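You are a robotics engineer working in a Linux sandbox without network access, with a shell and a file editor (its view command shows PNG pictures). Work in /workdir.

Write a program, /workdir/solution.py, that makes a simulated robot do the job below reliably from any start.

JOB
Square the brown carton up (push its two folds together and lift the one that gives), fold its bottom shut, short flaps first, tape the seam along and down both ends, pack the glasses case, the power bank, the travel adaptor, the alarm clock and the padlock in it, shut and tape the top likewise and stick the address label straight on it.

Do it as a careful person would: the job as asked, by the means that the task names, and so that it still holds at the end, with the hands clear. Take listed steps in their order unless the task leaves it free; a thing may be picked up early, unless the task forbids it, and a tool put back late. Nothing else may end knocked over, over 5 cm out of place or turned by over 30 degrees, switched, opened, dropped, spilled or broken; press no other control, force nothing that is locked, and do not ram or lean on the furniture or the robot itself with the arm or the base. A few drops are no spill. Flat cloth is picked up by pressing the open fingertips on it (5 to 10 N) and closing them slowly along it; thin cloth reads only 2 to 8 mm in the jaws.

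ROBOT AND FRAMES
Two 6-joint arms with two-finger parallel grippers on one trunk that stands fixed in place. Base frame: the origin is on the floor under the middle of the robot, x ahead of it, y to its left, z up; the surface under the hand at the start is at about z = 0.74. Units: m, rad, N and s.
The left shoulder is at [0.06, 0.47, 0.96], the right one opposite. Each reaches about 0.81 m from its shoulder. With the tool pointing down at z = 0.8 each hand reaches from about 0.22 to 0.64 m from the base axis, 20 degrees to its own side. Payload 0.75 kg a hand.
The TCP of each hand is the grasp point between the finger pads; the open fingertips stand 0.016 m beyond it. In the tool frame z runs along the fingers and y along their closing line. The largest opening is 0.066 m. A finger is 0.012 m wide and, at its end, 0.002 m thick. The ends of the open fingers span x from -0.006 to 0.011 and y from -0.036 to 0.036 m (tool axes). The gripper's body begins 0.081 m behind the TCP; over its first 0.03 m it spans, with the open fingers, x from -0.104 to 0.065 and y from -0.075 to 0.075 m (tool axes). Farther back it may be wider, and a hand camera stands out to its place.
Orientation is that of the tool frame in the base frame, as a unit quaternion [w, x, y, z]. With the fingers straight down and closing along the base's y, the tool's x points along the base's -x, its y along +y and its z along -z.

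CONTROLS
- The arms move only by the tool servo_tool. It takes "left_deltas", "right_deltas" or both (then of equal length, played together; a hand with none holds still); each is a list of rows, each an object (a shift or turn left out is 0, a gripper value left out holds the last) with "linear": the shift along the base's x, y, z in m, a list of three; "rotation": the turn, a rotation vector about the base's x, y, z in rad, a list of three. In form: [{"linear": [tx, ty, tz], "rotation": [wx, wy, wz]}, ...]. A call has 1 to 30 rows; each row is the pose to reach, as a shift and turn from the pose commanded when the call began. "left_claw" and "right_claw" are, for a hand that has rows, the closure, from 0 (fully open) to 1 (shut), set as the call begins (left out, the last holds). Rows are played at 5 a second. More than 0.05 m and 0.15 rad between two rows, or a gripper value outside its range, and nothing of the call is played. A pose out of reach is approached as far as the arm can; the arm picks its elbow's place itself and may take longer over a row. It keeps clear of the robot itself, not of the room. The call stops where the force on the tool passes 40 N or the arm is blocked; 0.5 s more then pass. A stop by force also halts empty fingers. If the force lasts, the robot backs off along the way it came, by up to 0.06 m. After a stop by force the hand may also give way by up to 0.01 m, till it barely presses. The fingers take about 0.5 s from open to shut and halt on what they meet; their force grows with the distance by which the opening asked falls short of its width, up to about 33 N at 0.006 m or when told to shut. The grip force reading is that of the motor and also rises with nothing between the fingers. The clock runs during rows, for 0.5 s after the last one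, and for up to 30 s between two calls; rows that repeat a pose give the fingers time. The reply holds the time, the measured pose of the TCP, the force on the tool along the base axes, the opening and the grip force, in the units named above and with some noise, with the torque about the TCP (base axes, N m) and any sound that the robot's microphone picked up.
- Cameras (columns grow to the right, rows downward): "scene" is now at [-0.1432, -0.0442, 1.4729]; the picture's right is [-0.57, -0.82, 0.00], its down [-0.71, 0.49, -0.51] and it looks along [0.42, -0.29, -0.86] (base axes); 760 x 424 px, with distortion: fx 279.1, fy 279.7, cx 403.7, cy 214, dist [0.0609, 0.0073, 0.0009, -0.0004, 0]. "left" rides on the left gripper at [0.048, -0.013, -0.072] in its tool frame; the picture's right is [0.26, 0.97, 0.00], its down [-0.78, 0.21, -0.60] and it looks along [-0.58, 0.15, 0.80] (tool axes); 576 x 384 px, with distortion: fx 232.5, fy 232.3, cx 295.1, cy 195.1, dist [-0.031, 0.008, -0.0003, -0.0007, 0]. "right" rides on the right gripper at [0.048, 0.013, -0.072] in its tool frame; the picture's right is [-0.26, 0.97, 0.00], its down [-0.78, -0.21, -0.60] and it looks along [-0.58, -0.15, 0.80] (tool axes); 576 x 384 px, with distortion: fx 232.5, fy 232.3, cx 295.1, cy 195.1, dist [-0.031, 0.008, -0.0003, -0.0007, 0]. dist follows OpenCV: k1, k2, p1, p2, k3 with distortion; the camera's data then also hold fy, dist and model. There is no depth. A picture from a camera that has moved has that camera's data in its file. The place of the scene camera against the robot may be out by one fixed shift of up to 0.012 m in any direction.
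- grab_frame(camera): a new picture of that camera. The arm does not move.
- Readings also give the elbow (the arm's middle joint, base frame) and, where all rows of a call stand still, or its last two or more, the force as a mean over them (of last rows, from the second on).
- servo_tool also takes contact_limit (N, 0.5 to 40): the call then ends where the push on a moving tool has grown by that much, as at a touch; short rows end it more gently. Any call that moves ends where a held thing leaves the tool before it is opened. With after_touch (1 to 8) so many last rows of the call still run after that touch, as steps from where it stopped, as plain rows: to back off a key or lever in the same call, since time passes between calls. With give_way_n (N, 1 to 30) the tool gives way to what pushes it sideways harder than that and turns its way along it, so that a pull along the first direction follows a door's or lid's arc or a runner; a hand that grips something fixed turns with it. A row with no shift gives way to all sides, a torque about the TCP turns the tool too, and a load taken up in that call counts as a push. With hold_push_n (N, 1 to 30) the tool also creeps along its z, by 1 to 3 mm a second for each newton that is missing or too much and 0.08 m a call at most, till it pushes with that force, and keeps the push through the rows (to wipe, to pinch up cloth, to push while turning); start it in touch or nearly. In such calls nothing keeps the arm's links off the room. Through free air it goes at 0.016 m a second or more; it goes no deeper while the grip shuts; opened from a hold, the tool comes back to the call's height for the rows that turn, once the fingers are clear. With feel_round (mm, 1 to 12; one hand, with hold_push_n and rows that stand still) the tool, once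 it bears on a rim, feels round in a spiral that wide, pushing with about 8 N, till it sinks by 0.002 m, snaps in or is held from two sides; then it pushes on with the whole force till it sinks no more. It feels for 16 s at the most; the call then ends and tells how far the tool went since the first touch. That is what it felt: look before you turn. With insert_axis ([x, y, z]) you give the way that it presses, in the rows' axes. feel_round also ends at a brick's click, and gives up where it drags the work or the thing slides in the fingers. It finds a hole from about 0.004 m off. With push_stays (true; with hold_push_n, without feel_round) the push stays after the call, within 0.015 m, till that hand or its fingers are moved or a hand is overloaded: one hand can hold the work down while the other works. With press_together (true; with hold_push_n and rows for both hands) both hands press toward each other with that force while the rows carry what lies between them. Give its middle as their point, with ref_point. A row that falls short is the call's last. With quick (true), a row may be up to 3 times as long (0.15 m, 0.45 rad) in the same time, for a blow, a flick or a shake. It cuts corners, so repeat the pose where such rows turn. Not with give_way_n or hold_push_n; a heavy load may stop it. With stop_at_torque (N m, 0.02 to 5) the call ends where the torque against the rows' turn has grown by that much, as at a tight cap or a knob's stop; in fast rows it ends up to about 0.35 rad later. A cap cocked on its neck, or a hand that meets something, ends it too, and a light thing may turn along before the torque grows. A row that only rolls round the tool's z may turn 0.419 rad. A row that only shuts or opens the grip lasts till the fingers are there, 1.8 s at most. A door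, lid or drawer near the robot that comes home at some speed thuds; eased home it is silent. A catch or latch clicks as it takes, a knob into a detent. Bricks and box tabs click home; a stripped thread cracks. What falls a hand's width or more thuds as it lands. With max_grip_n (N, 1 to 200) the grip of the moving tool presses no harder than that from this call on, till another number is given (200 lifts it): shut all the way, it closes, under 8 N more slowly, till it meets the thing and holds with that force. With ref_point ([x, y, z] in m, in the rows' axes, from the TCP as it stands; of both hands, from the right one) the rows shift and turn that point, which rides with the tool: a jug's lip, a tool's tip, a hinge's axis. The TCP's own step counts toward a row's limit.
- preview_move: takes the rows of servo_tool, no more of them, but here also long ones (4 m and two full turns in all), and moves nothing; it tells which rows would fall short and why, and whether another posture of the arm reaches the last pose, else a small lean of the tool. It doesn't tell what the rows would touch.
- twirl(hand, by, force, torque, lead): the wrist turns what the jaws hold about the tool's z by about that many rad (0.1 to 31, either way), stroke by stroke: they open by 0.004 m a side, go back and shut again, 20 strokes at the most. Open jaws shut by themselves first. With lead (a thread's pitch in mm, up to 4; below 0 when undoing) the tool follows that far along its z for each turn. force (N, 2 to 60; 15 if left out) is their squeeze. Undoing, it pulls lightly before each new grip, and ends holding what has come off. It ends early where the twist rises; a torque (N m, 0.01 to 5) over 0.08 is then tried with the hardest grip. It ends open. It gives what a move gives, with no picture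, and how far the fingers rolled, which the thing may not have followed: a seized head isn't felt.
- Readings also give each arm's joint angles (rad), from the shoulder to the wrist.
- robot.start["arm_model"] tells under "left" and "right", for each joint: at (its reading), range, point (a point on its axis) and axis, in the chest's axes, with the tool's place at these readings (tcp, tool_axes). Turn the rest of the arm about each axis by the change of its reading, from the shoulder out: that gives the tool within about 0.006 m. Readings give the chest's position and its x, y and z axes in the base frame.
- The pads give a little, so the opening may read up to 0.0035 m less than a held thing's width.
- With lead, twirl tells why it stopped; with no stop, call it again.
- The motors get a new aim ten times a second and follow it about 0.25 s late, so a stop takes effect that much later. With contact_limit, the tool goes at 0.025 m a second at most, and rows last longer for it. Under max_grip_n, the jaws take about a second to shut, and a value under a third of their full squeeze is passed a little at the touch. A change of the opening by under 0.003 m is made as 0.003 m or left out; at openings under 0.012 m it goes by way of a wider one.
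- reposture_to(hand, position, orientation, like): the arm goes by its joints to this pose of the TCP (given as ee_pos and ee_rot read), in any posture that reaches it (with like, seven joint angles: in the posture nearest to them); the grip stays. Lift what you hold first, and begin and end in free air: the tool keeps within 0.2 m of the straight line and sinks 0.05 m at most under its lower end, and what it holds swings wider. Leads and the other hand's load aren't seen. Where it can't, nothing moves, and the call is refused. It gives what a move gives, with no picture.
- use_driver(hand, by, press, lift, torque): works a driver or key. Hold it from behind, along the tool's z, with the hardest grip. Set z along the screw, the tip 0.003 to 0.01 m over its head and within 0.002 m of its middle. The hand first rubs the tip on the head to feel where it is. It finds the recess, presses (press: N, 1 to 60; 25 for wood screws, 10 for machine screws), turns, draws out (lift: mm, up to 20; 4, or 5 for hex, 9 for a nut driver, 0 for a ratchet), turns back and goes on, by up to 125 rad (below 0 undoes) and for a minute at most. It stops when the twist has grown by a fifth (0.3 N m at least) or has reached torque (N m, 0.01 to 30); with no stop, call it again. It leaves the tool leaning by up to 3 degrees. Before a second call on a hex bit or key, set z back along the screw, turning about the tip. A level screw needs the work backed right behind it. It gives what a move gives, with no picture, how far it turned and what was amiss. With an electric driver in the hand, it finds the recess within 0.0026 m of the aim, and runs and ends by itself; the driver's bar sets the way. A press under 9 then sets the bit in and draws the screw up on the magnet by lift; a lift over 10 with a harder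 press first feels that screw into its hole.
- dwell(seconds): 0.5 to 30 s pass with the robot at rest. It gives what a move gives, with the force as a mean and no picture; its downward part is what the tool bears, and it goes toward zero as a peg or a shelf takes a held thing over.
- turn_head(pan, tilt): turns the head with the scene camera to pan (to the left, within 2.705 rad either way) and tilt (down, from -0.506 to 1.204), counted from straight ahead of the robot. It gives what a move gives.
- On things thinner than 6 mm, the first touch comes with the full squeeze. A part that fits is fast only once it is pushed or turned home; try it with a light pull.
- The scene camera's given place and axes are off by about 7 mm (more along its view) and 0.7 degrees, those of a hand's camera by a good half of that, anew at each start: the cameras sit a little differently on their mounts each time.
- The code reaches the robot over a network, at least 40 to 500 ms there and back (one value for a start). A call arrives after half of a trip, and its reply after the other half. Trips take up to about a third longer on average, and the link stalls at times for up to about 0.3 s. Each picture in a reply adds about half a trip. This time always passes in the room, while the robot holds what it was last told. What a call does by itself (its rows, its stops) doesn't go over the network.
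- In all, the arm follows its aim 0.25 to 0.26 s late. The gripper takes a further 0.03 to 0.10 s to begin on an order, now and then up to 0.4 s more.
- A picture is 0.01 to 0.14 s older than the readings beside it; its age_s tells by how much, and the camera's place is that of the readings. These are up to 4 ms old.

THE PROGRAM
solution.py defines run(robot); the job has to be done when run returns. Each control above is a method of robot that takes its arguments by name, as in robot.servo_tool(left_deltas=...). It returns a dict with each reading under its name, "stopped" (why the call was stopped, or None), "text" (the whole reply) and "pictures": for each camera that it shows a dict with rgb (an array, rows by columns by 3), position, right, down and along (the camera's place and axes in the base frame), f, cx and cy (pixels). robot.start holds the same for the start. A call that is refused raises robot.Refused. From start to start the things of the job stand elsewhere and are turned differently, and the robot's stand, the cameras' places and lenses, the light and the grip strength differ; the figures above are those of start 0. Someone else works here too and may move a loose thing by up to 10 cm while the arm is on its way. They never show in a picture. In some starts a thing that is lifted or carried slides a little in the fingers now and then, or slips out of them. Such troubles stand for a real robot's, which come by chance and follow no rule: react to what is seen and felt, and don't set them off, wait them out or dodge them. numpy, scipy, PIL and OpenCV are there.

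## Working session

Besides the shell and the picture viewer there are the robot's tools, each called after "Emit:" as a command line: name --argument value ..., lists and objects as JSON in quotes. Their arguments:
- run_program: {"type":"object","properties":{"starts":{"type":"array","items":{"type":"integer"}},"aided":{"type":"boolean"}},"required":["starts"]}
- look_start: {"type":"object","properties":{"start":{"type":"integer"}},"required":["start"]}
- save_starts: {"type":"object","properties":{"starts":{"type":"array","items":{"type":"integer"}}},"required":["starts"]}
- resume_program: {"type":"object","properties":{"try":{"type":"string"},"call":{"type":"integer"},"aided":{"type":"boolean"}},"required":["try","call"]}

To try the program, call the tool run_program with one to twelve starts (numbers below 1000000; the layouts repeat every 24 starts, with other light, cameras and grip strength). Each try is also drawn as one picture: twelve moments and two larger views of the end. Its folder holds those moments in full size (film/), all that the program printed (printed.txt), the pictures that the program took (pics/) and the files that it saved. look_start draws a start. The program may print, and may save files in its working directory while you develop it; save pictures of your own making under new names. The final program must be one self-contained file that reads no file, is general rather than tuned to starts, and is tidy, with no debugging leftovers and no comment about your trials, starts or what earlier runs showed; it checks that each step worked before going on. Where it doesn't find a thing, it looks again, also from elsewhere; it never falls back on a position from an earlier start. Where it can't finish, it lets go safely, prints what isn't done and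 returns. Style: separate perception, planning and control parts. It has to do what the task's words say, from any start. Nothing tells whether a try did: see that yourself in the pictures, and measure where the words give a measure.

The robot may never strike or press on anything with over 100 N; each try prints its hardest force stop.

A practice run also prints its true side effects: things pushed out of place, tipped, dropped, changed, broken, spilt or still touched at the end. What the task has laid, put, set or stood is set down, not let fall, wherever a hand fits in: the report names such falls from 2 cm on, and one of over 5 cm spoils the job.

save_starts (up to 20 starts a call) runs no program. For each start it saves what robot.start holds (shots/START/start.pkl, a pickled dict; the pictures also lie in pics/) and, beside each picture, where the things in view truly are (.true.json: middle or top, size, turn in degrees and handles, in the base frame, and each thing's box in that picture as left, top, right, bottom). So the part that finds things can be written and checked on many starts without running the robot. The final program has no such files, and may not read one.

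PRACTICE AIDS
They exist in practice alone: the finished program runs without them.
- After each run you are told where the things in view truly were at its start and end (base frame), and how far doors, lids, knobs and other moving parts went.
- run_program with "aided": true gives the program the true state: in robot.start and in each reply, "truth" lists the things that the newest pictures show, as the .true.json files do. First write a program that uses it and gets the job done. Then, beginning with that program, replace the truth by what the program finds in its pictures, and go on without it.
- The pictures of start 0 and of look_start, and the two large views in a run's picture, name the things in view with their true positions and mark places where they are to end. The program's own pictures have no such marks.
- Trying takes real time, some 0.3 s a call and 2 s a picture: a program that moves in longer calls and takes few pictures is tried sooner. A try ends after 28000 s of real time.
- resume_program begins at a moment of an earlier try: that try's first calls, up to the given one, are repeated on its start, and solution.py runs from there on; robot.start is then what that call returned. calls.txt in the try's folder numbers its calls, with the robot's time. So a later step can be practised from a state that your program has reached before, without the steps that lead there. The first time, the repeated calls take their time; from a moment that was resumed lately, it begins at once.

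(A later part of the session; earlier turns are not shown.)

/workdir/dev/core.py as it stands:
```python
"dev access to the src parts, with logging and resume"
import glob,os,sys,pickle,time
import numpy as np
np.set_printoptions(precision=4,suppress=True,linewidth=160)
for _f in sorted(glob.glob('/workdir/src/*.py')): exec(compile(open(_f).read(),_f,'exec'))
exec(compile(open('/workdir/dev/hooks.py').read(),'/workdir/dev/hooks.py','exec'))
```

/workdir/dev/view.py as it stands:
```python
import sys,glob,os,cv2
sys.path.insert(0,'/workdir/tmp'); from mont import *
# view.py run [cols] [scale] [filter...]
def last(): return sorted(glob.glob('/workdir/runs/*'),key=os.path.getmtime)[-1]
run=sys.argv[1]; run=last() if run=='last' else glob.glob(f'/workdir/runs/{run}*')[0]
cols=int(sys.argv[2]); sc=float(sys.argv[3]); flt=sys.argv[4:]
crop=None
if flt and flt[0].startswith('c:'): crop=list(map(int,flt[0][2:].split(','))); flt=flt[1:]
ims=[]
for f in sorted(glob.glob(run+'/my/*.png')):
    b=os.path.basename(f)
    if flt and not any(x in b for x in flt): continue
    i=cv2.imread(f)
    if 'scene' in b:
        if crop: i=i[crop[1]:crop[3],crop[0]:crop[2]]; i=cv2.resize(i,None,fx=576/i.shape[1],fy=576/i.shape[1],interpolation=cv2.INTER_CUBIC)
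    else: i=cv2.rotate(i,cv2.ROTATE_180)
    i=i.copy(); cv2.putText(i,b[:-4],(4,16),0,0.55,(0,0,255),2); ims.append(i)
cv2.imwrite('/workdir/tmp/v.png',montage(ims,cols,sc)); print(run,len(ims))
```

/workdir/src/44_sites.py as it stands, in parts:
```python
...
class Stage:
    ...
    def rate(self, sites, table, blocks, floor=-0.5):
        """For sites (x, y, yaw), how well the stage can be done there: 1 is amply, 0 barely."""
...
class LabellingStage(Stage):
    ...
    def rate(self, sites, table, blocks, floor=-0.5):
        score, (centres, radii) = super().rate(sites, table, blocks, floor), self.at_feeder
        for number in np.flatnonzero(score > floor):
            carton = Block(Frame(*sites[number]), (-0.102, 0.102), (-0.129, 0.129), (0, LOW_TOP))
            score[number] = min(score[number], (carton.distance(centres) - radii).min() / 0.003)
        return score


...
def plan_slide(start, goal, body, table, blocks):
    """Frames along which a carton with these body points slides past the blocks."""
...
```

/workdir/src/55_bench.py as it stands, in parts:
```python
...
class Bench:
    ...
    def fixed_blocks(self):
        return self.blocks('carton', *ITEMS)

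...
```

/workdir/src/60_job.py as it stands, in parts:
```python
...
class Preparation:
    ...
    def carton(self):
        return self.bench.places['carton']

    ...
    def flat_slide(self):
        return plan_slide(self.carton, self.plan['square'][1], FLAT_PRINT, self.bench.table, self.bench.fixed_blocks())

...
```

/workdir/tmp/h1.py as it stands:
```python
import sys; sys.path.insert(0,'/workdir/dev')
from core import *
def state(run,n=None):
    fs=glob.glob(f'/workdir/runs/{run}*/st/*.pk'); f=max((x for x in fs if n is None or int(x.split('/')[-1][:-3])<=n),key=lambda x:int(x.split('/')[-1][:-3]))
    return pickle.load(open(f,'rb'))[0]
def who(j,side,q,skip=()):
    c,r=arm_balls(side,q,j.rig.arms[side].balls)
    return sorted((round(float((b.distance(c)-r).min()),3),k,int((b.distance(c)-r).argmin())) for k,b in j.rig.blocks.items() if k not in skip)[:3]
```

Emit:
run_program --starts '[14,16,3]' --aided true

```text
start 14: the program ran to its end; ended at 2020 s after 929 calls; force stops 0; side effects: none; picture: runs/112_start14/film.png
truly, at the start (base frame, m): brown carton middle [0.497, -0.145, 0.742], turned -90.0 degrees; glasses case middle [0.437, 0.213, 0.757], turned -2.0 degrees; brown carton inside top [0.455, -0.145, 0.841], turned -90.0 degrees; power bank middle [0.427, 0.128, 0.751], turned 3.0 degrees; travel adaptor middle [0.559, 0.03, 0.759], turned -88.0 degrees; alarm clock middle [0.487, 0.043, 0.752], turned -95.0 degrees; padlock middle [0.41, 0.307, 0.749], turned -45.0 degrees; address label middle [0.63, 0.168, 0.815], turned -90.0 degrees; brown carton left bottom flap middle [0.403, -0.117, 0.749], turned to 0.0 degrees (shut 90.0, open 0.0); brown carton front bottom flap middle [0.399, -0.145,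 0.742], turned to 0.0 degrees (shut 90.0, open 0.0); label feeder middle [0.648, 0.168, 0.777], turned -90.0 degrees; brown carton left wall middle [0.497, -0.117, 0.749], turned to 2.0 degrees (shut 90.0, open 0.0); brown carton back bottom flap middle [0.399, -0.34, 0.752], turned to 0.0 degrees (shut 90.0, open 0.0); brown carton right bottom flap middle [0.403, -0.368, 0.745], turned to -0.0 degrees (shut 90.0, open 0.0)
truly, at the end (base frame, m): padlock middle [0.443, -0.125, 0.756], turned 12.0 degrees; address label middle [0.361, -0.206, 0.84], turned -169.0 degrees
truly, parts that move: brown carton left bottom flap turns from 90 (shut) to 0 (open) degrees: 0 at the start, 0 to 105.1 on the way, 89.8 at the end; brown carton front bottom flap turns from 90 (shut) to 0 (open) degrees: 0 at the start, -0.3 to 90.3 on the way, 90 at the end; brown carton left wall turns from 90 (shut) to 0 (open) degrees: 2 at the start, 2 to 135 on the way, 90.3 at the end; brown carton back bottom flap turns from 90 (shut) to 0 (open) degrees: 0 at the start, 0 to 90.3 on the way, 90 at the end; brown carton right bottom flap turns from 90 (shut) to 0 (open) degrees: -0 at the start, -0 to 125.5 on the way, 89.8 at the end; brown carton left top flap turns from 90 (shut) to 0 (open) degrees: 0 at the start, 0 to 100.1 on the way, 89.9 at the end; brown carton front top flap turns from 90 (shut) to 0 (open) degrees: 0 at the start, -2.4 to 90.2 on the way, 90 at the end; brown carton back wall turns from 90 (shut) to 0 (open) degrees: 178 at the start, 45 to 178 on the way, 89.7 at the end

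start 16: the program ran to its end; ended at 1975 s after 909 calls; force stops 0; side effects: none; picture: runs/112_start16/film.png
truly, at the start (base frame, m): brown carton middle [0.508, -0.241, 0.742], turned -83.0 degrees; glasses case middle [0.434, 0.169, 0.757], turned 9.0 degrees; brown carton inside top [0.466, -0.246, 0.841], turned -83.0 degrees; power bank middle [0.377, 0.022, 0.751], turned -175.0 degrees; travel adaptor middle [0.365, -0.084, 0.759], turned 128.0 degrees; alarm clock middle [0.49, -0.034, 0.752], turned -84.0 degrees; padlock middle [0.554, 0.075, 0.749], turned 15.0 degrees; address label middle [0.646, 0.086, 0.815], turned -86.0 degrees; brown carton back bottom flap middle [0.436, -0.446, 0.752], turned to 0.0 degrees (shut 90.0, open 0.0); brown carton front bottom flap middle [0.411, -0.253, 0.742], turned to 0.0 degrees (shut 90.0, open 0.0); brown carton left bottom flap middle [0.411, -0.225, 0.749], turned to 0.0 degrees (shut 90.0, open 0.0); brown carton back wall middle [0.533, -0.434, 0.752], turned to 178.0 degrees (shut 90.0, open 0.0); brown carton left wall middle [0.504, -0.213, 0.749], turned to 2.0 degrees (shut 90.0, open 0.0); brown carton back top flap middle [0.629, -0.422, 0.752], turned to 0.0 degrees (shut 90.0, open 0.0); brown carton front top flap middle [0.605, -0.228, 0.742], turned to 0.0 degrees (shut 90.0, open 0.0); brown carton left top flap middle [0.597, -0.202, 0.749], turned to 0.0 degrees (shut 90.0, open 0.0)
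truly, at the end (base frame, m): padlock middle [0.449, -0.117, 0.756], turned 12.0 degrees; address label middle [0.366, -0.201, 0.84], turned -169.0 degrees
truly, parts that move: brown carton back bottom flap turns from 90 (shut) to 0 (open) degrees: 0 at the start, -0.3 to 90.2 on the way, 90.1 at the end; brown carton front bottom flap turns from 90 (shut) to 0 (open) degrees: 0 at the start, -0.8 to 90.3 on the way, 90 at the end; brown carton left bottom flap turns from 90 (shut) to 0 (open) degrees: 0 at the start, 0 to 107.1 on the way, 89.8 at the end; brown carton back wall turns from 90 (shut) to 0 (open) degrees: 178 at the start, 45 to 178 on the way, 89.8 at the end; brown carton left wall turns from 90 (shut) to 0 (open) degrees: 2 at the start, 2 to 135 on the way, 90.2 at the end; brown carton back top flap turns from 90 (shut) to 0 (open) degrees: 0 at the start, -2.1 to 90.3 on the way, 90.1 at the end; brown carton front top flap turns from 90 (shut) to 0 (open) degrees: 0 at the start, -1.7 to 90.2 on the way, 90 at the end; brown carton left top flap turns from 90 (shut) to 0 (open) degrees: 0 at the start, 0 to 103.2 on the way, 89.9 at the end

start 3: the program ran to its end; ended at 466 s after 228 calls; force stops 3, the hardest at 44 N; side effects: none; picture: runs/112_start3/film.png
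truly, at the start (base frame, m): glasses case middle [0.442, -0.014, 0.757], turned 3.0 degrees; brown carton inside top [0.403, -0.376, 0.841], turned -90.0 degrees; power bank middle [0.384, 0.084, 0.751], turned -179.0 degrees; travel adaptor middle [0.417, -0.104, 0.759], turned 49.0 degrees; alarm clock middle [0.505, -0.119, 0.752], turned -79.0 degrees; padlock middle [0.603, 0.049, 0.749], turned -107.0 degrees; address label middle [0.624, -0.125, 0.815], turned -98.0 degrees; folded teal t-shirt middle [0.519, 0.655, 0.771], turned -89.0 degrees; folded teal t-shirt middle [0.511, 0.646, 0.75], turned -91.0 degrees; brown carton left bottom flap middle [0.351, -0.349, 0.749], turned to 0.0 degrees (shut 90.0, open 0.0); brown carton front bottom flap middle [0.347, -0.376, 0.742], turned to 0.0 degrees (shut 90.0, open 0.0); brown carton left wall middle [0.445, -0.349, 0.749], turned to 2.0 degrees (shut 90.0, open 0.0); brown carton back bottom flap middle [0.347, -0.571, 0.752], turned to 0.0 degrees (shut 90.0, open 0.0); brown carton back wall middle [0.445, -0.571, 0.752], turned to 178.0 degrees (shut 90.0, open 0.0); brown carton left top flap middle [0.539, -0.349, 0.749], turned to 0.0 degrees (shut 90.0, open 0.0); brown carton front top flap middle [0.543, -0.376, 0.742], turned to 0.0 degrees (shut 90.0, open 0.0)
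truly, at the end (base frame, m): brown carton middle [0.405, -0.264, 0.742], turned -109.0 degrees; glasses case middle [0.431, -0.905, 0.757], turned 0.0 degrees; brown carton inside top [0.365, -0.25, 0.841], turned -109.0 degrees; power bank middle [0.379, 0.119, 0.751], turned 180.0 degrees; travel adaptor middle [0.519, -0.002, 0.759], turned 60.0 degrees; alarm clock middle [0.434, 0.035, 0.752], turned -30.0 degrees; padlock middle [0.603, 0.049, 0.749], turned -107.0 degrees; address label middle [0.624, -0.125, 0.815], turned -98.0 degrees; brown carton back bottom flap middle [0.249, -0.416, 0.752], turned to 0.2 degrees (shut 90.0, open 0.0); brown carton back wall middle [0.341, -0.448, 0.752], turned to 178.0 degrees (shut 90.0, open 0.0); brown carton right top flap middle [0.421, -0.505, 0.745], turned to 0.0 degrees (shut 90.0, open 0.0)
truly, parts that move: brown carton left bottom flap turns from 90 (shut) to 0 (open) degrees: 0 at the start, 0 to 0.2 on the way, 0.2 at the end; brown carton front bottom flap turns from 90 (shut) to 0 (open) degrees: 0 at the start, 0 to 0 on the way, 0 at the end; brown carton left wall turns from 90 (shut) to 0 (open) degrees: 2 at the start, 2 to 2 on the way, 2 at the end; brown carton back bottom flap turns from 90 (shut) to 0 (open) degrees: 0 at the start, 0 to 0.2 on the way, 0.2 at the end; brown carton back wall turns from 90 (shut) to 0 (open) degrees: 178 at the start, 178 to 178 on the way, 178 at the end; brown carton left top flap turns from 90 (shut) to 0 (open) degrees: 0 at the start, 0 to 0.2 on the way, 0.2 at the end; brown carton front top flap turns from 90 (shut) to 0 (open) degrees: 0 at the start, 0 to 0 on the way, 0 at the end; brown carton back top flap turns from 90 (shut) to 0 (open)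 degrees: 0 at the start, 0 to 0 on the way, 0 at the end
```

```bash
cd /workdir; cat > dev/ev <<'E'
#!/bin/bash
# dev/ev RUN : the events of whole runs
for d in /workdir/runs/$1*; do echo "== $(basename $d)"; grep -E '^[a-z_]+: |^FAILED|^DONE|Error|Trouble|^BARE|^SIGHT|stopped|thud|crack|^STUCK.*\] (-?0\.0[0-9]+ |0 1\.3)|^STEP' $d/log.txt | sed -E 's/^STEP ([0-9]+) [a-z ]+ ([0-9]+) t=.*/<\1:\2>/; s/^BARE range\(0, 16\)/B*/; s/^SIGHT \([^)]*\)/S/; s/^ +>> //; s/^STUCK/ST/; s/  +/ /g' | cut -c1-${2:-130} | tr '\n' ' '; echo; done
E
chmod +x dev/ev; dev/ev 112
```

```text
== 112_start14
<0:0> <1:6> <2:45> clear_next: the glasses case is not where it was <3:123> <4:136> <5:165> <6:181> <7:233> B* S [0.0094 0.002 0.001 ] ST [ 0.1405 -0.006 ] 0 1.35 ST [ 0.1405 -0.025 ] 0 1.35 BARE [] <8:350> <9:393> <10:558> <11:627> B* tape_shut: the carton does not slide into place B* S [0.005 0.0003 0.0001] ST [0.0965 0.012 ] 0 1.35 ST [ 0.1405 -0.006 ] 0 1.35 ST [ 0.1405 -0.025 ] 0 1.35 BARE [] <12:796> DONE 929 t=2019 cpu=109 
== 112_start16
<0:0> <1:6> <2:45> 84 stopped in row 7 (right hand): the held thing left the tool; the commanded pose is now the measured one clear_next: stopped in row 7 (right hand): the held thing left the tool; the commanded pose is now the measured one <3:142> <4:164> <5:193> <6:209> <7:261> B* S [-0.0017 -0.0003 0.0001] ST [ 0.1405 -0.006 ] 0 1.35 ST [ 0.1405 -0.025 ] 0 1.35 357 heard: thud 357 stopped in row 27 (right hand): the held thing left the tool; the commanded pose is now the measured one tape_shut: stopped in row 27 (right hand): the held thing left the tool; the commanded pose is now the measured one BARE [] <8:375> <9:418> pack_next: the fingers missed the glasses case 495 stopped in row 5 (right hand): the held thing left the tool; the commanded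 pose is now the measured one pack_next: stopped in row 5 (right hand): the held thing left the tool; the commanded pose is now the measured one 532 stopped in row 4 (right hand): the held thing left the tool; the commanded pose is now the measured one pack_next: stopped in row 4 (right hand): the held thing left the tool; the commanded pose is now the measured one <10:608> <11:677> B* S [-0.0068 -0.0025 0.0039] ST [ 0.1405 -0.025 ] 0 1.35 BARE [] <12:776> DONE 909 t=1974 cpu=140 
== 112_start3
<0:0> <1:6> <2:48> clear_next: the travel adaptor is not where it was <3:126> 151 stopped in row 8 (right hand): the force on the tool passed its limit at 40 N (the readings are from after the stop); the comm slide_flat: stopped in row 8 (right hand): the force on the tool passed its limit at 40 N (the readings are from after the stop);  194 stopped in row 8 (right hand): the force on the tool passed its limit at 40 N (the readings are from after the stop); the comm slide_flat: stopped in row 8 (right hand): the force on the tool passed its limit at 40 N (the readings are from after the stop);  219 stopped in row 9 (right hand): the force on the tool passed its limit at 44 N (the readings are from after the stop); the comm slide_flat: stopped in row 9 (right hand): the force on the tool passed its limit at 44 N (the readings are from after the stop);  FAILED 228 r=_w2(s,*a,**k)  raise Stopped(stopped) core.Stopped: stopped in row 9 (right hand): the force on the tool passed its limit at 44 N (the readings are from after the stop) 
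```

View /workdir/runs/112_start14/film.png

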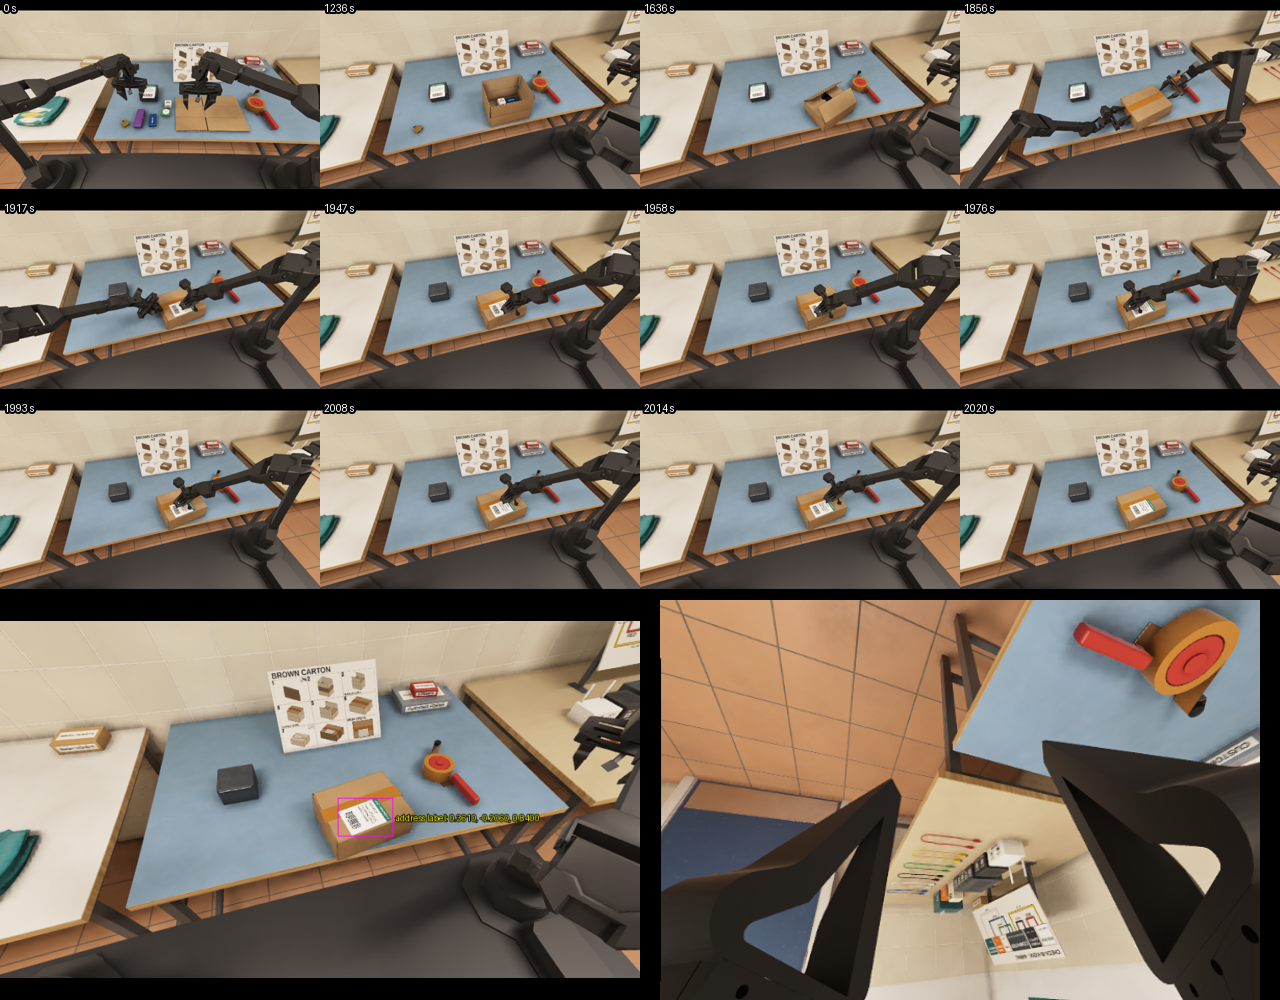

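```bash
cd /workdir; echo A; awk '/STEP 11/,/does not slide/' runs/112_start14/log.txt | cut -c1-140 | sed -n '1,26p;/FIT/p' | uniq | head -40; echo C; awk '/STEP 3/,/^slide_flat/' runs/112_start3/log.txt | cut -c1-140 | head -36
```

```text
A
STEP 11 tape the top 627 t=1479 cpu=100
[628 t=1481] l p=[0.175 0.614 1.09 ] e=[-1 -1  0] re=[0 0 0] f=[4 2 2] op=0.0657
[629 t=1482] r p=[ 0.175 -0.612  1.089] e=[ 0  4 -1] re=[0 0 0] f=[0 1 0] op=0.066
FIT 630 (0.4307, -0.2266, 13.0) [89.5 43.2 83.3 40.  83.5] | T [0.525, -0.208, 0.79] yaw 13.0 tilt 90 
BARE range(0, 16)
[631 t=1484] l p=[0.174 0.614 1.089] e=[-1 -2  0] re=[0 0 0] f=[3 2 2] op=0.0657
[632 t=1485] r p=[ 0.175 -0.612  1.089] e=[ 0  4 -1] re=[0 0 0] f=[0 0 0] op=0.066
FIT 633 (0.4307, -0.2266, 13.0) [89.5 43.1 83.2 40.  83.4] | T [0.525, -0.208, 0.79] yaw 13.0 tilt 90 
[634 t=1492] l p=[ 0.387 -0.053  0.825] e=[-4 -1  2] re=[0 0 0] f=[-6  6  7] op=0.0657
[635 t=1496] r p=[ 0.469 -0.4    0.825] e=[1 0 2] re=[0 0 1] f=[-7  0  4] op=0.066
[636 t=1498] l p=[ 0.397 -0.084  0.827] e=[-1  1  4] re=[0 0 0] f=[-6 10  6] op=0.0657
[636 t=1498] r p=[ 0.461 -0.37   0.824] e=[ 0 -4  0] re=[0 0 0] f=[11 -3 -5] op=0.066
[637 t=1499] l p=[ 0.397 -0.086  0.827] e=[-2  0  3] re=[0 0 0] f=[-8 17  5] op=0.0654
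[637 t=1499] r p=[ 0.461 -0.369  0.825] e=[ 0 -4  1] re=[ 0  0 -1] f=[ 7 -8 -5] op=0.066
[638 t=1500] l p=[ 0.397 -0.086  0.827] e=[-2  0  3] re=[0 0 0] f=[-7 16  4] op=0.0654
[638 t=1500] r p=[ 0.461 -0.369  0.825] e=[ 0 -4  1] re=[ 0  0 -1] f=[ 7 -8 -4] op=0.066
[639 t=1501] l p=[ 0.393 -0.091  0.827] e=[5 3 3] re=[-1  0  0] f=[ 4  3 -7] op=0.0654
[639 t=1501] r p=[ 0.458 -0.374  0.827] e=[ 0 -2  4] re=[ 0 -1  0] f=[-4 -6  0] op=0.066
[640 t=1502] l p=[ 0.388 -0.097  0.826] e=[10  5  3] re=[0 0 1] f=[  6   1 -10] op=0.0654
[640 t=1502] r p=[ 0.454 -0.381  0.825] e=[ 0 -2  1] re=[0 0 0] f=[-5 -5  2] op=0.066
[641 t=1504] l p=[ 0.379 -0.105  0.826] e=[12  6  3] re=[0 0 1] f=[  6   0 -11] op=0.0654
[641 t=1504] r p=[ 0.451 -0.386  0.825] e=[ 0 -2  1] re=[ 0 -1  0] f=[-5 -6  3] op=0.066
[642 t=1505] l p=[ 0.368 -0.113  0.826] e=[11  6  3] re=[0 0 1] f=[ 0  8 -5] op=0.0654
[642 t=1505] r p=[ 0.447 -0.392  0.825] e=[ 0 -2  1] re=[0 0 0] f=[-4 -5  1] op=0.066
[643 t=1506] l p=[ 0.359 -0.12   0.826] e=[13  7  3] re=[0 0 1] f=[-6 18  3] op=0.0654
[643 t=1506] r p=[ 0.445 -0.398  0.825] e=[ 0 -1  1] re=[ 0 -1  0] f=[-4 -5  2] op=0.066
FIT 649 (0.4017, -0.2633, 23.5) [89.  41.4 81.6 42.8 84.3] | T [0.492, -0.229, 0.79] yaw 23.0 tilt 90 backT=44
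FIT 665 (0.4004, -0.2640, 23.4) [89.2 42.4 81.6 42.8 84.2] | T [0.491, -0.229, 0.79] yaw 23.0 tilt 90 backT=44
FIT 681 (0.3997, -0.2639, 23.3) [89.  41.8 81.4 42.9 84.3] | T [0.491, -0.23, 0.79] yaw 23.0 tilt 90 backT=43.9
C
STEP 3 slide the flat carton into reach 126 t=298 cpu=57
[127 t=300] l p=[0.174 0.614 1.087] e=[-1 -2 -2] re=[0 0 0] f=[2 1 0] op=0.0659
[128 t=301] r p=[ 0.176 -0.618  1.09 ] e=[ 0 -2  1] re=[0 0 0] f=[ 2 -4  4] op=0.0659
[130 t=304] r p=[ 0.415 -0.541  0.809] e=[1 1 1] re=[0 0 0] f=[1 0 4] op=0.0659
[131 t=306] r p=[ 0.416 -0.541  0.772] e=[1 1 4] re=[ 0 -1  0] f=[-3  0 14] op=0.0659
[132 t=307] r p=[ 0.415 -0.542  0.772] e=[1 0 3] re=[ 0 -1 -1] f=[ 0  0 25] op=0.0659
[133 t=311] r p=[ 0.377 -0.411  0.771] e=[ 3 -1  3] re=[ 1 -1 -2] f=[-7 -8 19] op=0.0648
[134 t=312] r p=[ 0.377 -0.411  0.771] e=[ 3 -1  3] re=[ 0 -1 -1] f=[-7 -4 12] op=0.0653
[135 t=314] r p=[ 0.373 -0.409  0.818] e=[-1  2  0] re=[0 0 0] f=[ 0 -1 -7] op=0.0659
[136 t=314] l p=[0.174 0.614 1.087] e=[-1 -2 -2] re=[0 0 0] f=[1 0 1] op=0.0659
[137 t=317] r p=[ 0.176 -0.616  1.09 ] e=[ 0 -1  0] re=[0 0 0] f=[ 1  0 -5] op=0.0659
[139 t=320] r p=[ 0.38  -0.417  0.811] e=[0 0 3] re=[0 0 0] f=[1 0 5] op=0.0659
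[140 t=322] r p=[ 0.38  -0.417  0.77 ] e=[0 0 2] re=[0 0 0] f=[1 0 6] op=0.0659
[141 t=324] r p=[ 0.38  -0.418  0.769] e=[ 0 -1  1] re=[0 0 0] f=[-3 -1 22] op=0.0658
[142 t=327] r p=[ 0.377 -0.417  0.769] e=[-2 -9  1] re=[0 1 0] f=[-10 -11  26] op=0.065
[143 t=329] r p=[ 0.378 -0.414  0.769] e=[ 0 -5  1] re=[0 0 0] f=[-6 -3  4] op=0.0658
[144 t=330] r p=[ 0.379 -0.41   0.818] e=[ 0 -1  0] re=[0 0 0] f=[ 1 -1 -8] op=0.0659
[145 t=331] l p=[0.174 0.614 1.087] e=[-1 -2 -2] re=[0 0 0] f=[0 0 0] op=0.0659
[146 t=334] r p=[ 0.176 -0.616  1.09 ] e=[ 0 -1  1] re=[0 0 0] f=[ 1 -1 -4] op=0.0659
[148 t=337] r p=[ 0.373 -0.415  0.809] e=[1 1 1] re=[0 0 0] f=[0 1 5] op=0.0659
[149 t=339] r p=[ 0.372 -0.416  0.77 ] e=[0 0 2] re=[0 0 0] f=[ 0  0 10] op=0.0658
[150 t=340] r p=[ 0.372 -0.416  0.77 ] e=[1 0 1] re=[ 0 -1  0] f=[ 2  0 22] op=0.0658
[151 t=343] r p=[ 0.374 -0.423  0.769] e=[ -5 -14   1] re=[0 1 1] f=[0 0 0] op=0.0659
   >> 151 stopped in row 8 (right hand): the force on the tool passed its limit at 40 N (the readings are from after the stop); the commande
slide_flat: stopped in row 8 (right hand): the force on the tool passed its limit at 40 N (the readings are from after the stop); the comman
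```

```bash
cd /workdir; awk '/STEP 11/,/does not slide/' runs/112_start14/log.txt | cut -c1-140 | grep -E '^\[6(4[4-6]|5[2-9]|6[0-2]) '; python3 - <<'E'
import sys; sys.path.insert(0,'/workdir/tmp')
from h1 import *
for n in (130,139,148):
    j=state('112_start3',n); print(j.carton,j.plan['square'][1],j.flat_slide()[3],j.plan['square'][0].rate(np.array([j.carton.numbers,j.plan['square'][1].numbers]),j.bench.table,j.bench.fixed_blocks(),-9))
print(j.bench.places,j.bench.table)
j=state('112_start14',640); print(j.plan['tape top'][1],plan_slide(j.carton,j.plan['tape top'][1],FOOTPRINT,j.bench.table,j.bench.fixed_blocks()))
E
python3 dev/view.py 112_start3 3 1 c:200,100,620,380 129_s 138_s 147_s
```

```text
[644 t=1507] l p=[ 0.345 -0.131  0.826] e=[10  5  2] re=[0 0 1] f=[-7 22  7] op=0.0654
[644 t=1507] r p=[ 0.442 -0.405  0.825] e=[ 0 -3  1] re=[ 0 -1  0] f=[-1 -6  2] op=0.066
[645 t=1509] l p=[ 0.345 -0.132  0.826] e=[9 4 2] re=[0 0 1] f=[-4 12  6] op=0.0654
[645 t=1509] r p=[ 0.441 -0.407  0.825] e=[ 0 -4  1] re=[0 0 0] f=[-8  0  2] op=0.066
[646 t=1511] l p=[ 0.322 -0.105  0.824] e=[-1 -1  0] re=[0 0 0] f=[  3 -12 -12] op=0.0657
[646 t=1511] r p=[ 0.454 -0.435  0.824] e=[0 0 1] re=[0 0 0] f=[-8  3  2] op=0.066
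[652 t=1534] l p=[ 0.344 -0.131  0.828] e=[0 0 5] re=[0 0 0] f=[-5 10  7] op=0.0657
[652 t=1534] r p=[ 0.457 -0.399  0.824] e=[ 1 -4  0] re=[ 0  0 -1] f=[10 -4 -6] op=0.066
[653 t=1535] l p=[ 0.344 -0.131  0.827] e=[ 0 -1  4] re=[0 0 0] f=[-7 16  7] op=0.0654
[653 t=1535] r p=[ 0.456 -0.399  0.824] e=[ 0 -4  1] re=[ 0  0 -1] f=[ 9 -9 -5] op=0.066
[654 t=1536] l p=[ 0.344 -0.132  0.827] e=[ 0 -1  4] re=[0 0 0] f=[-7 17  6] op=0.0654
[654 t=1536] r p=[ 0.456 -0.399  0.824] e=[ 0 -4  1] re=[ 0  0 -1] f=[ 9 -8 -6] op=0.066
[655 t=1537] l p=[ 0.343 -0.132  0.827] e=[1 0 4] re=[0 0 0] f=[-6 17  6] op=0.0654
[655 t=1537] r p=[ 0.455 -0.4    0.825] e=[ 1 -4  1] re=[0 0 0] f=[12 -9 -7] op=0.066
[656 t=1538] l p=[ 0.343 -0.132  0.827] e=[2 0 4] re=[0 0 0] f=[-6 17  7] op=0.0654
[656 t=1538] r p=[ 0.451 -0.402  0.824] e=[ 0 -4  1] re=[0 0 0] f=[12 -8 -6] op=0.066
[657 t=1539] l p=[ 0.344 -0.132  0.827] e=[4 1 4] re=[0 0 0] f=[-6 14  4] op=0.0654
[657 t=1539] r p=[ 0.449 -0.402  0.825] e=[ 0 -4  2] re=[0 0 0] f=[ 12 -10  -6] op=0.066
[658 t=1540] l p=[ 0.344 -0.132  0.827] e=[5 2 4] re=[0 0 1] f=[-7 17  6] op=0.0654
[658 t=1540] r p=[ 0.445 -0.404  0.825] e=[-1 -4  1] re=[0 0 0] f=[12 -9 -6] op=0.066
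[659 t=1541] l p=[ 0.344 -0.132  0.827] e=[6 3 4] re=[0 0 1] f=[-7 19  8] op=0.0654
[659 t=1541] r p=[ 0.444 -0.405  0.825] e=[ 0 -3  1] re=[0 0 0] f=[13 -9 -6] op=0.066
[660 t=1542] l p=[ 0.344 -0.132  0.827] e=[8 4 4] re=[0 0 1] f=[-8 20  8] op=0.0654
[660 t=1542] r p=[ 0.441 -0.406  0.825] e=[ 0 -3  1] re=[0 0 0] f=[14 -9 -6] op=0.066
[661 t=1544] l p=[ 0.344 -0.132  0.827] e=[8 4 4] re=[0 0 1] f=[-3 12  7] op=0.0654
[661 t=1544] r p=[ 0.442 -0.406  0.824] e=[ 1 -3  0] re=[ 0 -1  0] f=[10 -4 -5] op=0.066
[662 t=1545] l p=[ 0.321 -0.104  0.825] e=[-2  0  1] re=[0 0 0] f=[  5 -10 -11] op=0.0657
[662 t=1545] r p=[ 0.454 -0.435  0.825] e=[0 0 2] re=[0 0 0] f=[-8  2  3] op=0.066
(0.4369, -0.3725, -0.2) (0.3900, -0.2400, 2.0) (0.3884, -0.3062, 2.0) [-3.4926  0.8934]
(0.4652, -0.2709, -24.3) (0.3900, -0.2400, 2.0) (0.3776, -0.2855, 2.0) [-3.4926  0.8934]
(0.4418, -0.2622, -18.5) (0.3900, -0.2400, 2.0) (0.3909, -0.2811, -8.3) [-3.4926  0.8934]
{'gun': (0.4912, -0.7578, 7.0), 'label': (0.6267, -0.1198, -8.3), 'glasses case': (0.4400, -0.9000, 0.0), 'power bank': (0.3800, 0.1200, 0.0), 'travel adaptor': (0.5200, 0.0000, 60.0), 'alarm clock': (0.4400, 0.0400, 60.0), 'padlock': (0.5926, 0.0629, 346.1), 'carton': (0.4418, -0.2622, -18.5)} [ 0.3045  1.1611 -1.0924  0.2668  0.1425]
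(0.3900, -0.2700, 22.0) [(0.4307, -0.2266, 13.0), (0.4239, -0.2338, 14.5), (0.4171, -0.2410, 16.0), (0.4103, -0.2483, 17.5), (0.4036, -0.2555, 19.0), (0.3968, -0.2628, 20.5), (0.3900, -0.2700, 22.0)]
/workdir/runs/112_start3 3
```

View /workdir/tmp/v.png

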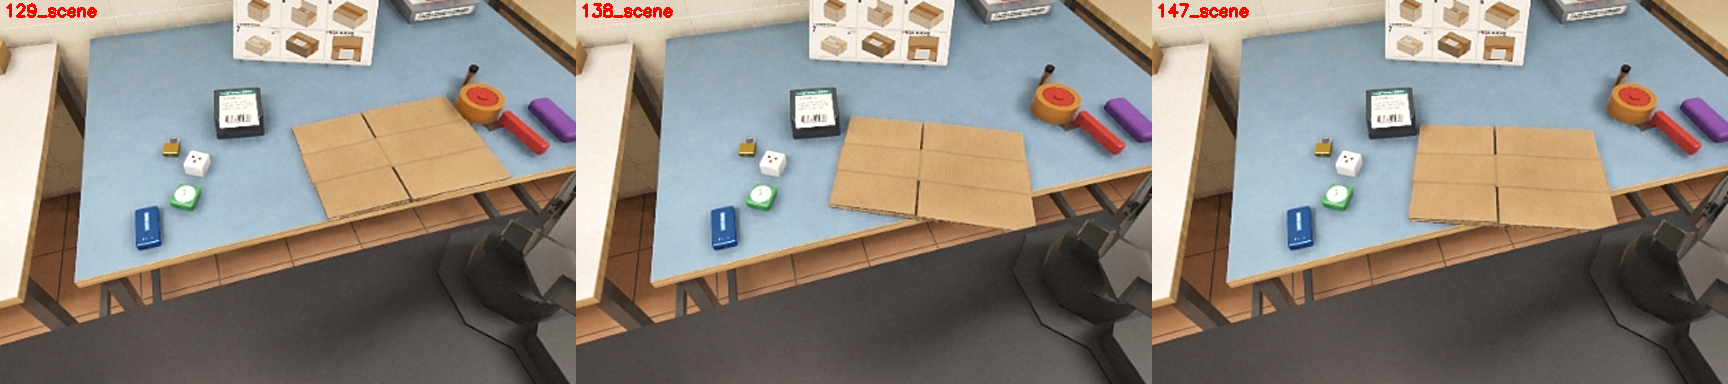

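```bash
cd /workdir; wc -l src/*.py; cat src/62_erecting.py
```

```text
    24 src/00_head.py
   134 src/10_geometry.py
   129 src/20_arm.py
    98 src/25_things.py
   257 src/30_camera.py
    61 src/32_calibration.py
   161 src/34_finding.py
    91 src/40_route.py
   222 src/42_motions.py
   161 src/44_sites.py
   137 src/46_moving_items.py
   225 src/50_control.py
   104 src/55_bench.py
   206 src/60_job.py
   131 src/62_erecting.py
   138 src/64_shutting.py
   130 src/66_taping.py
    77 src/68_packing.py
    63 src/70_labelling.py
    21 src/90_run.py
  2570 total
# ======================================================================== the job: erecting the carton

class Erecting(Preparation):
    """From the flat carton to a square tube that stands on the flaps of its top."""

    def suits(self, stage, enough=0.5):
        """Whether the carton lies well enough for a stage of the work."""
        stage, site = self.plan[stage]
        here, best = stage.rate(np.array([self.carton.numbers, site.numbers]), self.bench.table, self.bench.fixed_blocks(), -9)
        return here > min(enough, best - 0.3)

    def find_lying(self, shears=(2, 20, 40, 60, 80, 100, 125), slides=(0, -0.03)):
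        """Look at the lying tube; gives its shear."""
        guesses = [(*self.carton.moved(u=u).numbers, shear) for shear in shears for u in slides]
        return self.bench.fit_carton(lying_carton, guesses, (0.02, 0.02, 6, 12))[0]

    def find_flat(self):
        self.withdraw()
        frame = find_flat_carton(self.bench.look(), self.bench.table)
        if frame is None:
            raise Trouble('the flat carton is not to be seen')
        self.bench.note('carton', frame, lying_carton(frame, 2))

    def slide_flat(self):
        """Slide the flat carton to where both hands can work on its folds."""
        rig = self.rig
        for _ in range(5):
            self.find_flat()
            if self.suits('square', 0.7):
                return
            frames = self.flat_slide()
            options = [(side, [frame.pose(on_flat_carton(side, frames[0], pitch)) for frame in frames])
                       for side, pitch in (('right', 50), ('right', 88), ('right', 70), ('left', 45))]
            ways = {side: way for side, way in options if rig.reaches(side, [shifted(way[0], 0.04 * Z)] + way)}
            if not ways:
                raise Trouble('no hand reaches the flat carton')
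            for side, way in ways.items():
                rig.travel(side, shifted(way[0], 0.04 * Z), way, claw=0)
            rig.move(0.05, **{side: way[0] for side, way in ways.items()})
            rig.press(**dict.fromkeys(ways, -12 / len(ways) * Z))
            for side, way in ways.items():
                rig.arms[side].push = rig.arms[side].push + 4 / len(ways) * unit(way[-1][0] - way[0][0])
            rig.move(0.06, 0.25, **ways)
            rig.press(**dict.fromkeys(ways, ZERO))
            self.bench.note('carton', frames[-1], lying_carton(frames[-1], 2))
            rig.move(0.1, **{side: shifted(way[-1], 0.05 * Z) for side, way in ways.items()})
        raise Trouble('the flat carton does not slide into place')

    def square(self):
        """Open the tube, and bend it past square until its creases have given enough for it to stay open."""
        effort = 1.0
        for _ in range(5):
            self.withdraw()
            shear = self.find_lying()
            if shear > 80:
                return
            if shear > 50 and not self.suits('square', 0):
                self.shift(self.plan['square'][1], partial(beside_lying, shear))
            elif self.raise_fold(shear, effort):
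                self.overbend()
            else:
                effort += 0.15
        raise Trouble('the carton does not stay square')

    def raise_fold(self, shear, effort):
        """Push the folds together and lift the one that gives; whether the tube opened."""
        rig, frame = self.rig, self.carton
        steps = [(shear, np.interp(shear, *np.array(SQUARING).T[:2]), 0)] + [step for step in SQUARING if step[0] > shear + 3]
        rising = frame.poses(raising_fold(step[0]) for step in steps)
        low, outside, beside = frame.poses([at_low_fold(), at_low_fold(0.02), at_rising_fold(shear, 0.02)])
        rig.travel('right', shifted(beside, 0.04 * Z), rising, claw=1)
        rig.travel('left', shifted(outside, 0.04 * Z), [low], claw=1)
        rig.left.push = -3 * Z
        rig.move(0.05, left=outside, right=beside)
        rig.move(0.03, left=low, right=rising[0])
        for (angle, together, down), last in zip(steps, steps[:1] + steps):
            together *= effort if angle < 20 else 1
            rig.left.push, rig.right.push = -together * frame.U - 3 * Z, together * frame.U - down * Z
            rig.move(0.05, left=low, right=frame.poses(raising_fold(a) for a in np.linspace(last[0], angle, 4)[1:]))
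            if angle == 25 and self.find_lying((2, angle)) < 12:
                self.let_go()
                return False
        rig.left.push = ZERO
        rig.move(0.04, left=frame.pose(LEFT_ASIDE))
        return True

    def overbend(self):
        """Hold the tube far past square while its creases give, and let it come back slowly."""
        rig = self.rig
        self.find_lying((110, 125), (-0.03, -0.06))
        frame = self.carton
        rig.right.push = 2 * frame.U - 7 * Z
        rig.move(0.03, right=frame.poses(at_rising_fold(angle) for angle in (125, 132, 139)))
        rig.wait(20)
        rig.right.push = -2 * Z
        rig.move(0.025, right=frame.poses(at_rising_fold(angle) for angle in (130, 120, 110)))
        rig.right.push = ZERO
        rig.move(0.015, right=frame.poses([at_rising_fold(100), at_rising_fold(90), at_rising_fold(90, 0.04)]))
        rig.move(0.08, right=shifted(rig.right.aim, 0.03 * Z))
        self.bench.note('carton', frame, lying_carton(frame, 60) + lying_carton(frame, 105))

    def shift(self, goal, hold):
        """Slide the carton to a frame between the open hands, whose poses are hold(end, gap)."""
        frames = plan_slide(self.carton, goal, FOOTPRINT, self.bench.table, self.bench.fixed_blocks())
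        self.squeeze(frames, [hold] * len(frames), 7)

    def squeeze(self, frames, holds, force, lift=0.0, first=None):
        """Take the carton between the open hands and carry it through frames, each with its hold(end, gap)."""
        rig, first = self.rig, first or holds[0]
        ways = {side: [frame.pose(hold(end, 0)) for frame, hold in zip(frames, holds)] for side, end in END_OF.items()}
        for side, end in END_OF.items():
            rig.travel(side, frames[0].pose(first(end, 0.035)), ways[side], claw=0)
        rig.move(0.04, **{side: frames[0].pose(first(end, 0)) for side, end in END_OF.items()})
        rig.press(**{side: lift * Z - force * end * frames[0].U for side, end in END_OF.items()})
        for number, frame in enumerate(frames):
            rig.left.push, rig.right.push = lift * Z - force * frame.U, lift * Z + force * frame.U
            rig.move(0.05, **{side: way[number] for side, way in ways.items()})
        rig.blocks['carton'].frame = self.bench.places['carton'] = frames[-1]
        rig.press(left=ZERO, right=ZERO)
        rig.move(0.04, **{side: frames[-1].pose(holds[-1](end, 0.035)) for side, end in END_OF.items()})

    def stand_up(self):
        """Squeeze the square tube between the open hands and turn it onto its end."""
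        self.withdraw()
        shear = self.find_lying()
        frames = frames_between(self.carton.moved(u=-0.12 * cos(shear)), self.plan['stand up'][1], 4)
        holds = [partial(standing_up, *step) for step in STANDING_UP]
        self.squeeze(frames[:1] + frames + frames[-1:], holds, 10, 0.6, partial(standing_up, 0, 0.84))
        self.bench.note('carton', frames[-1], standing_carton(frames[-1], HIGH_TOP))
```

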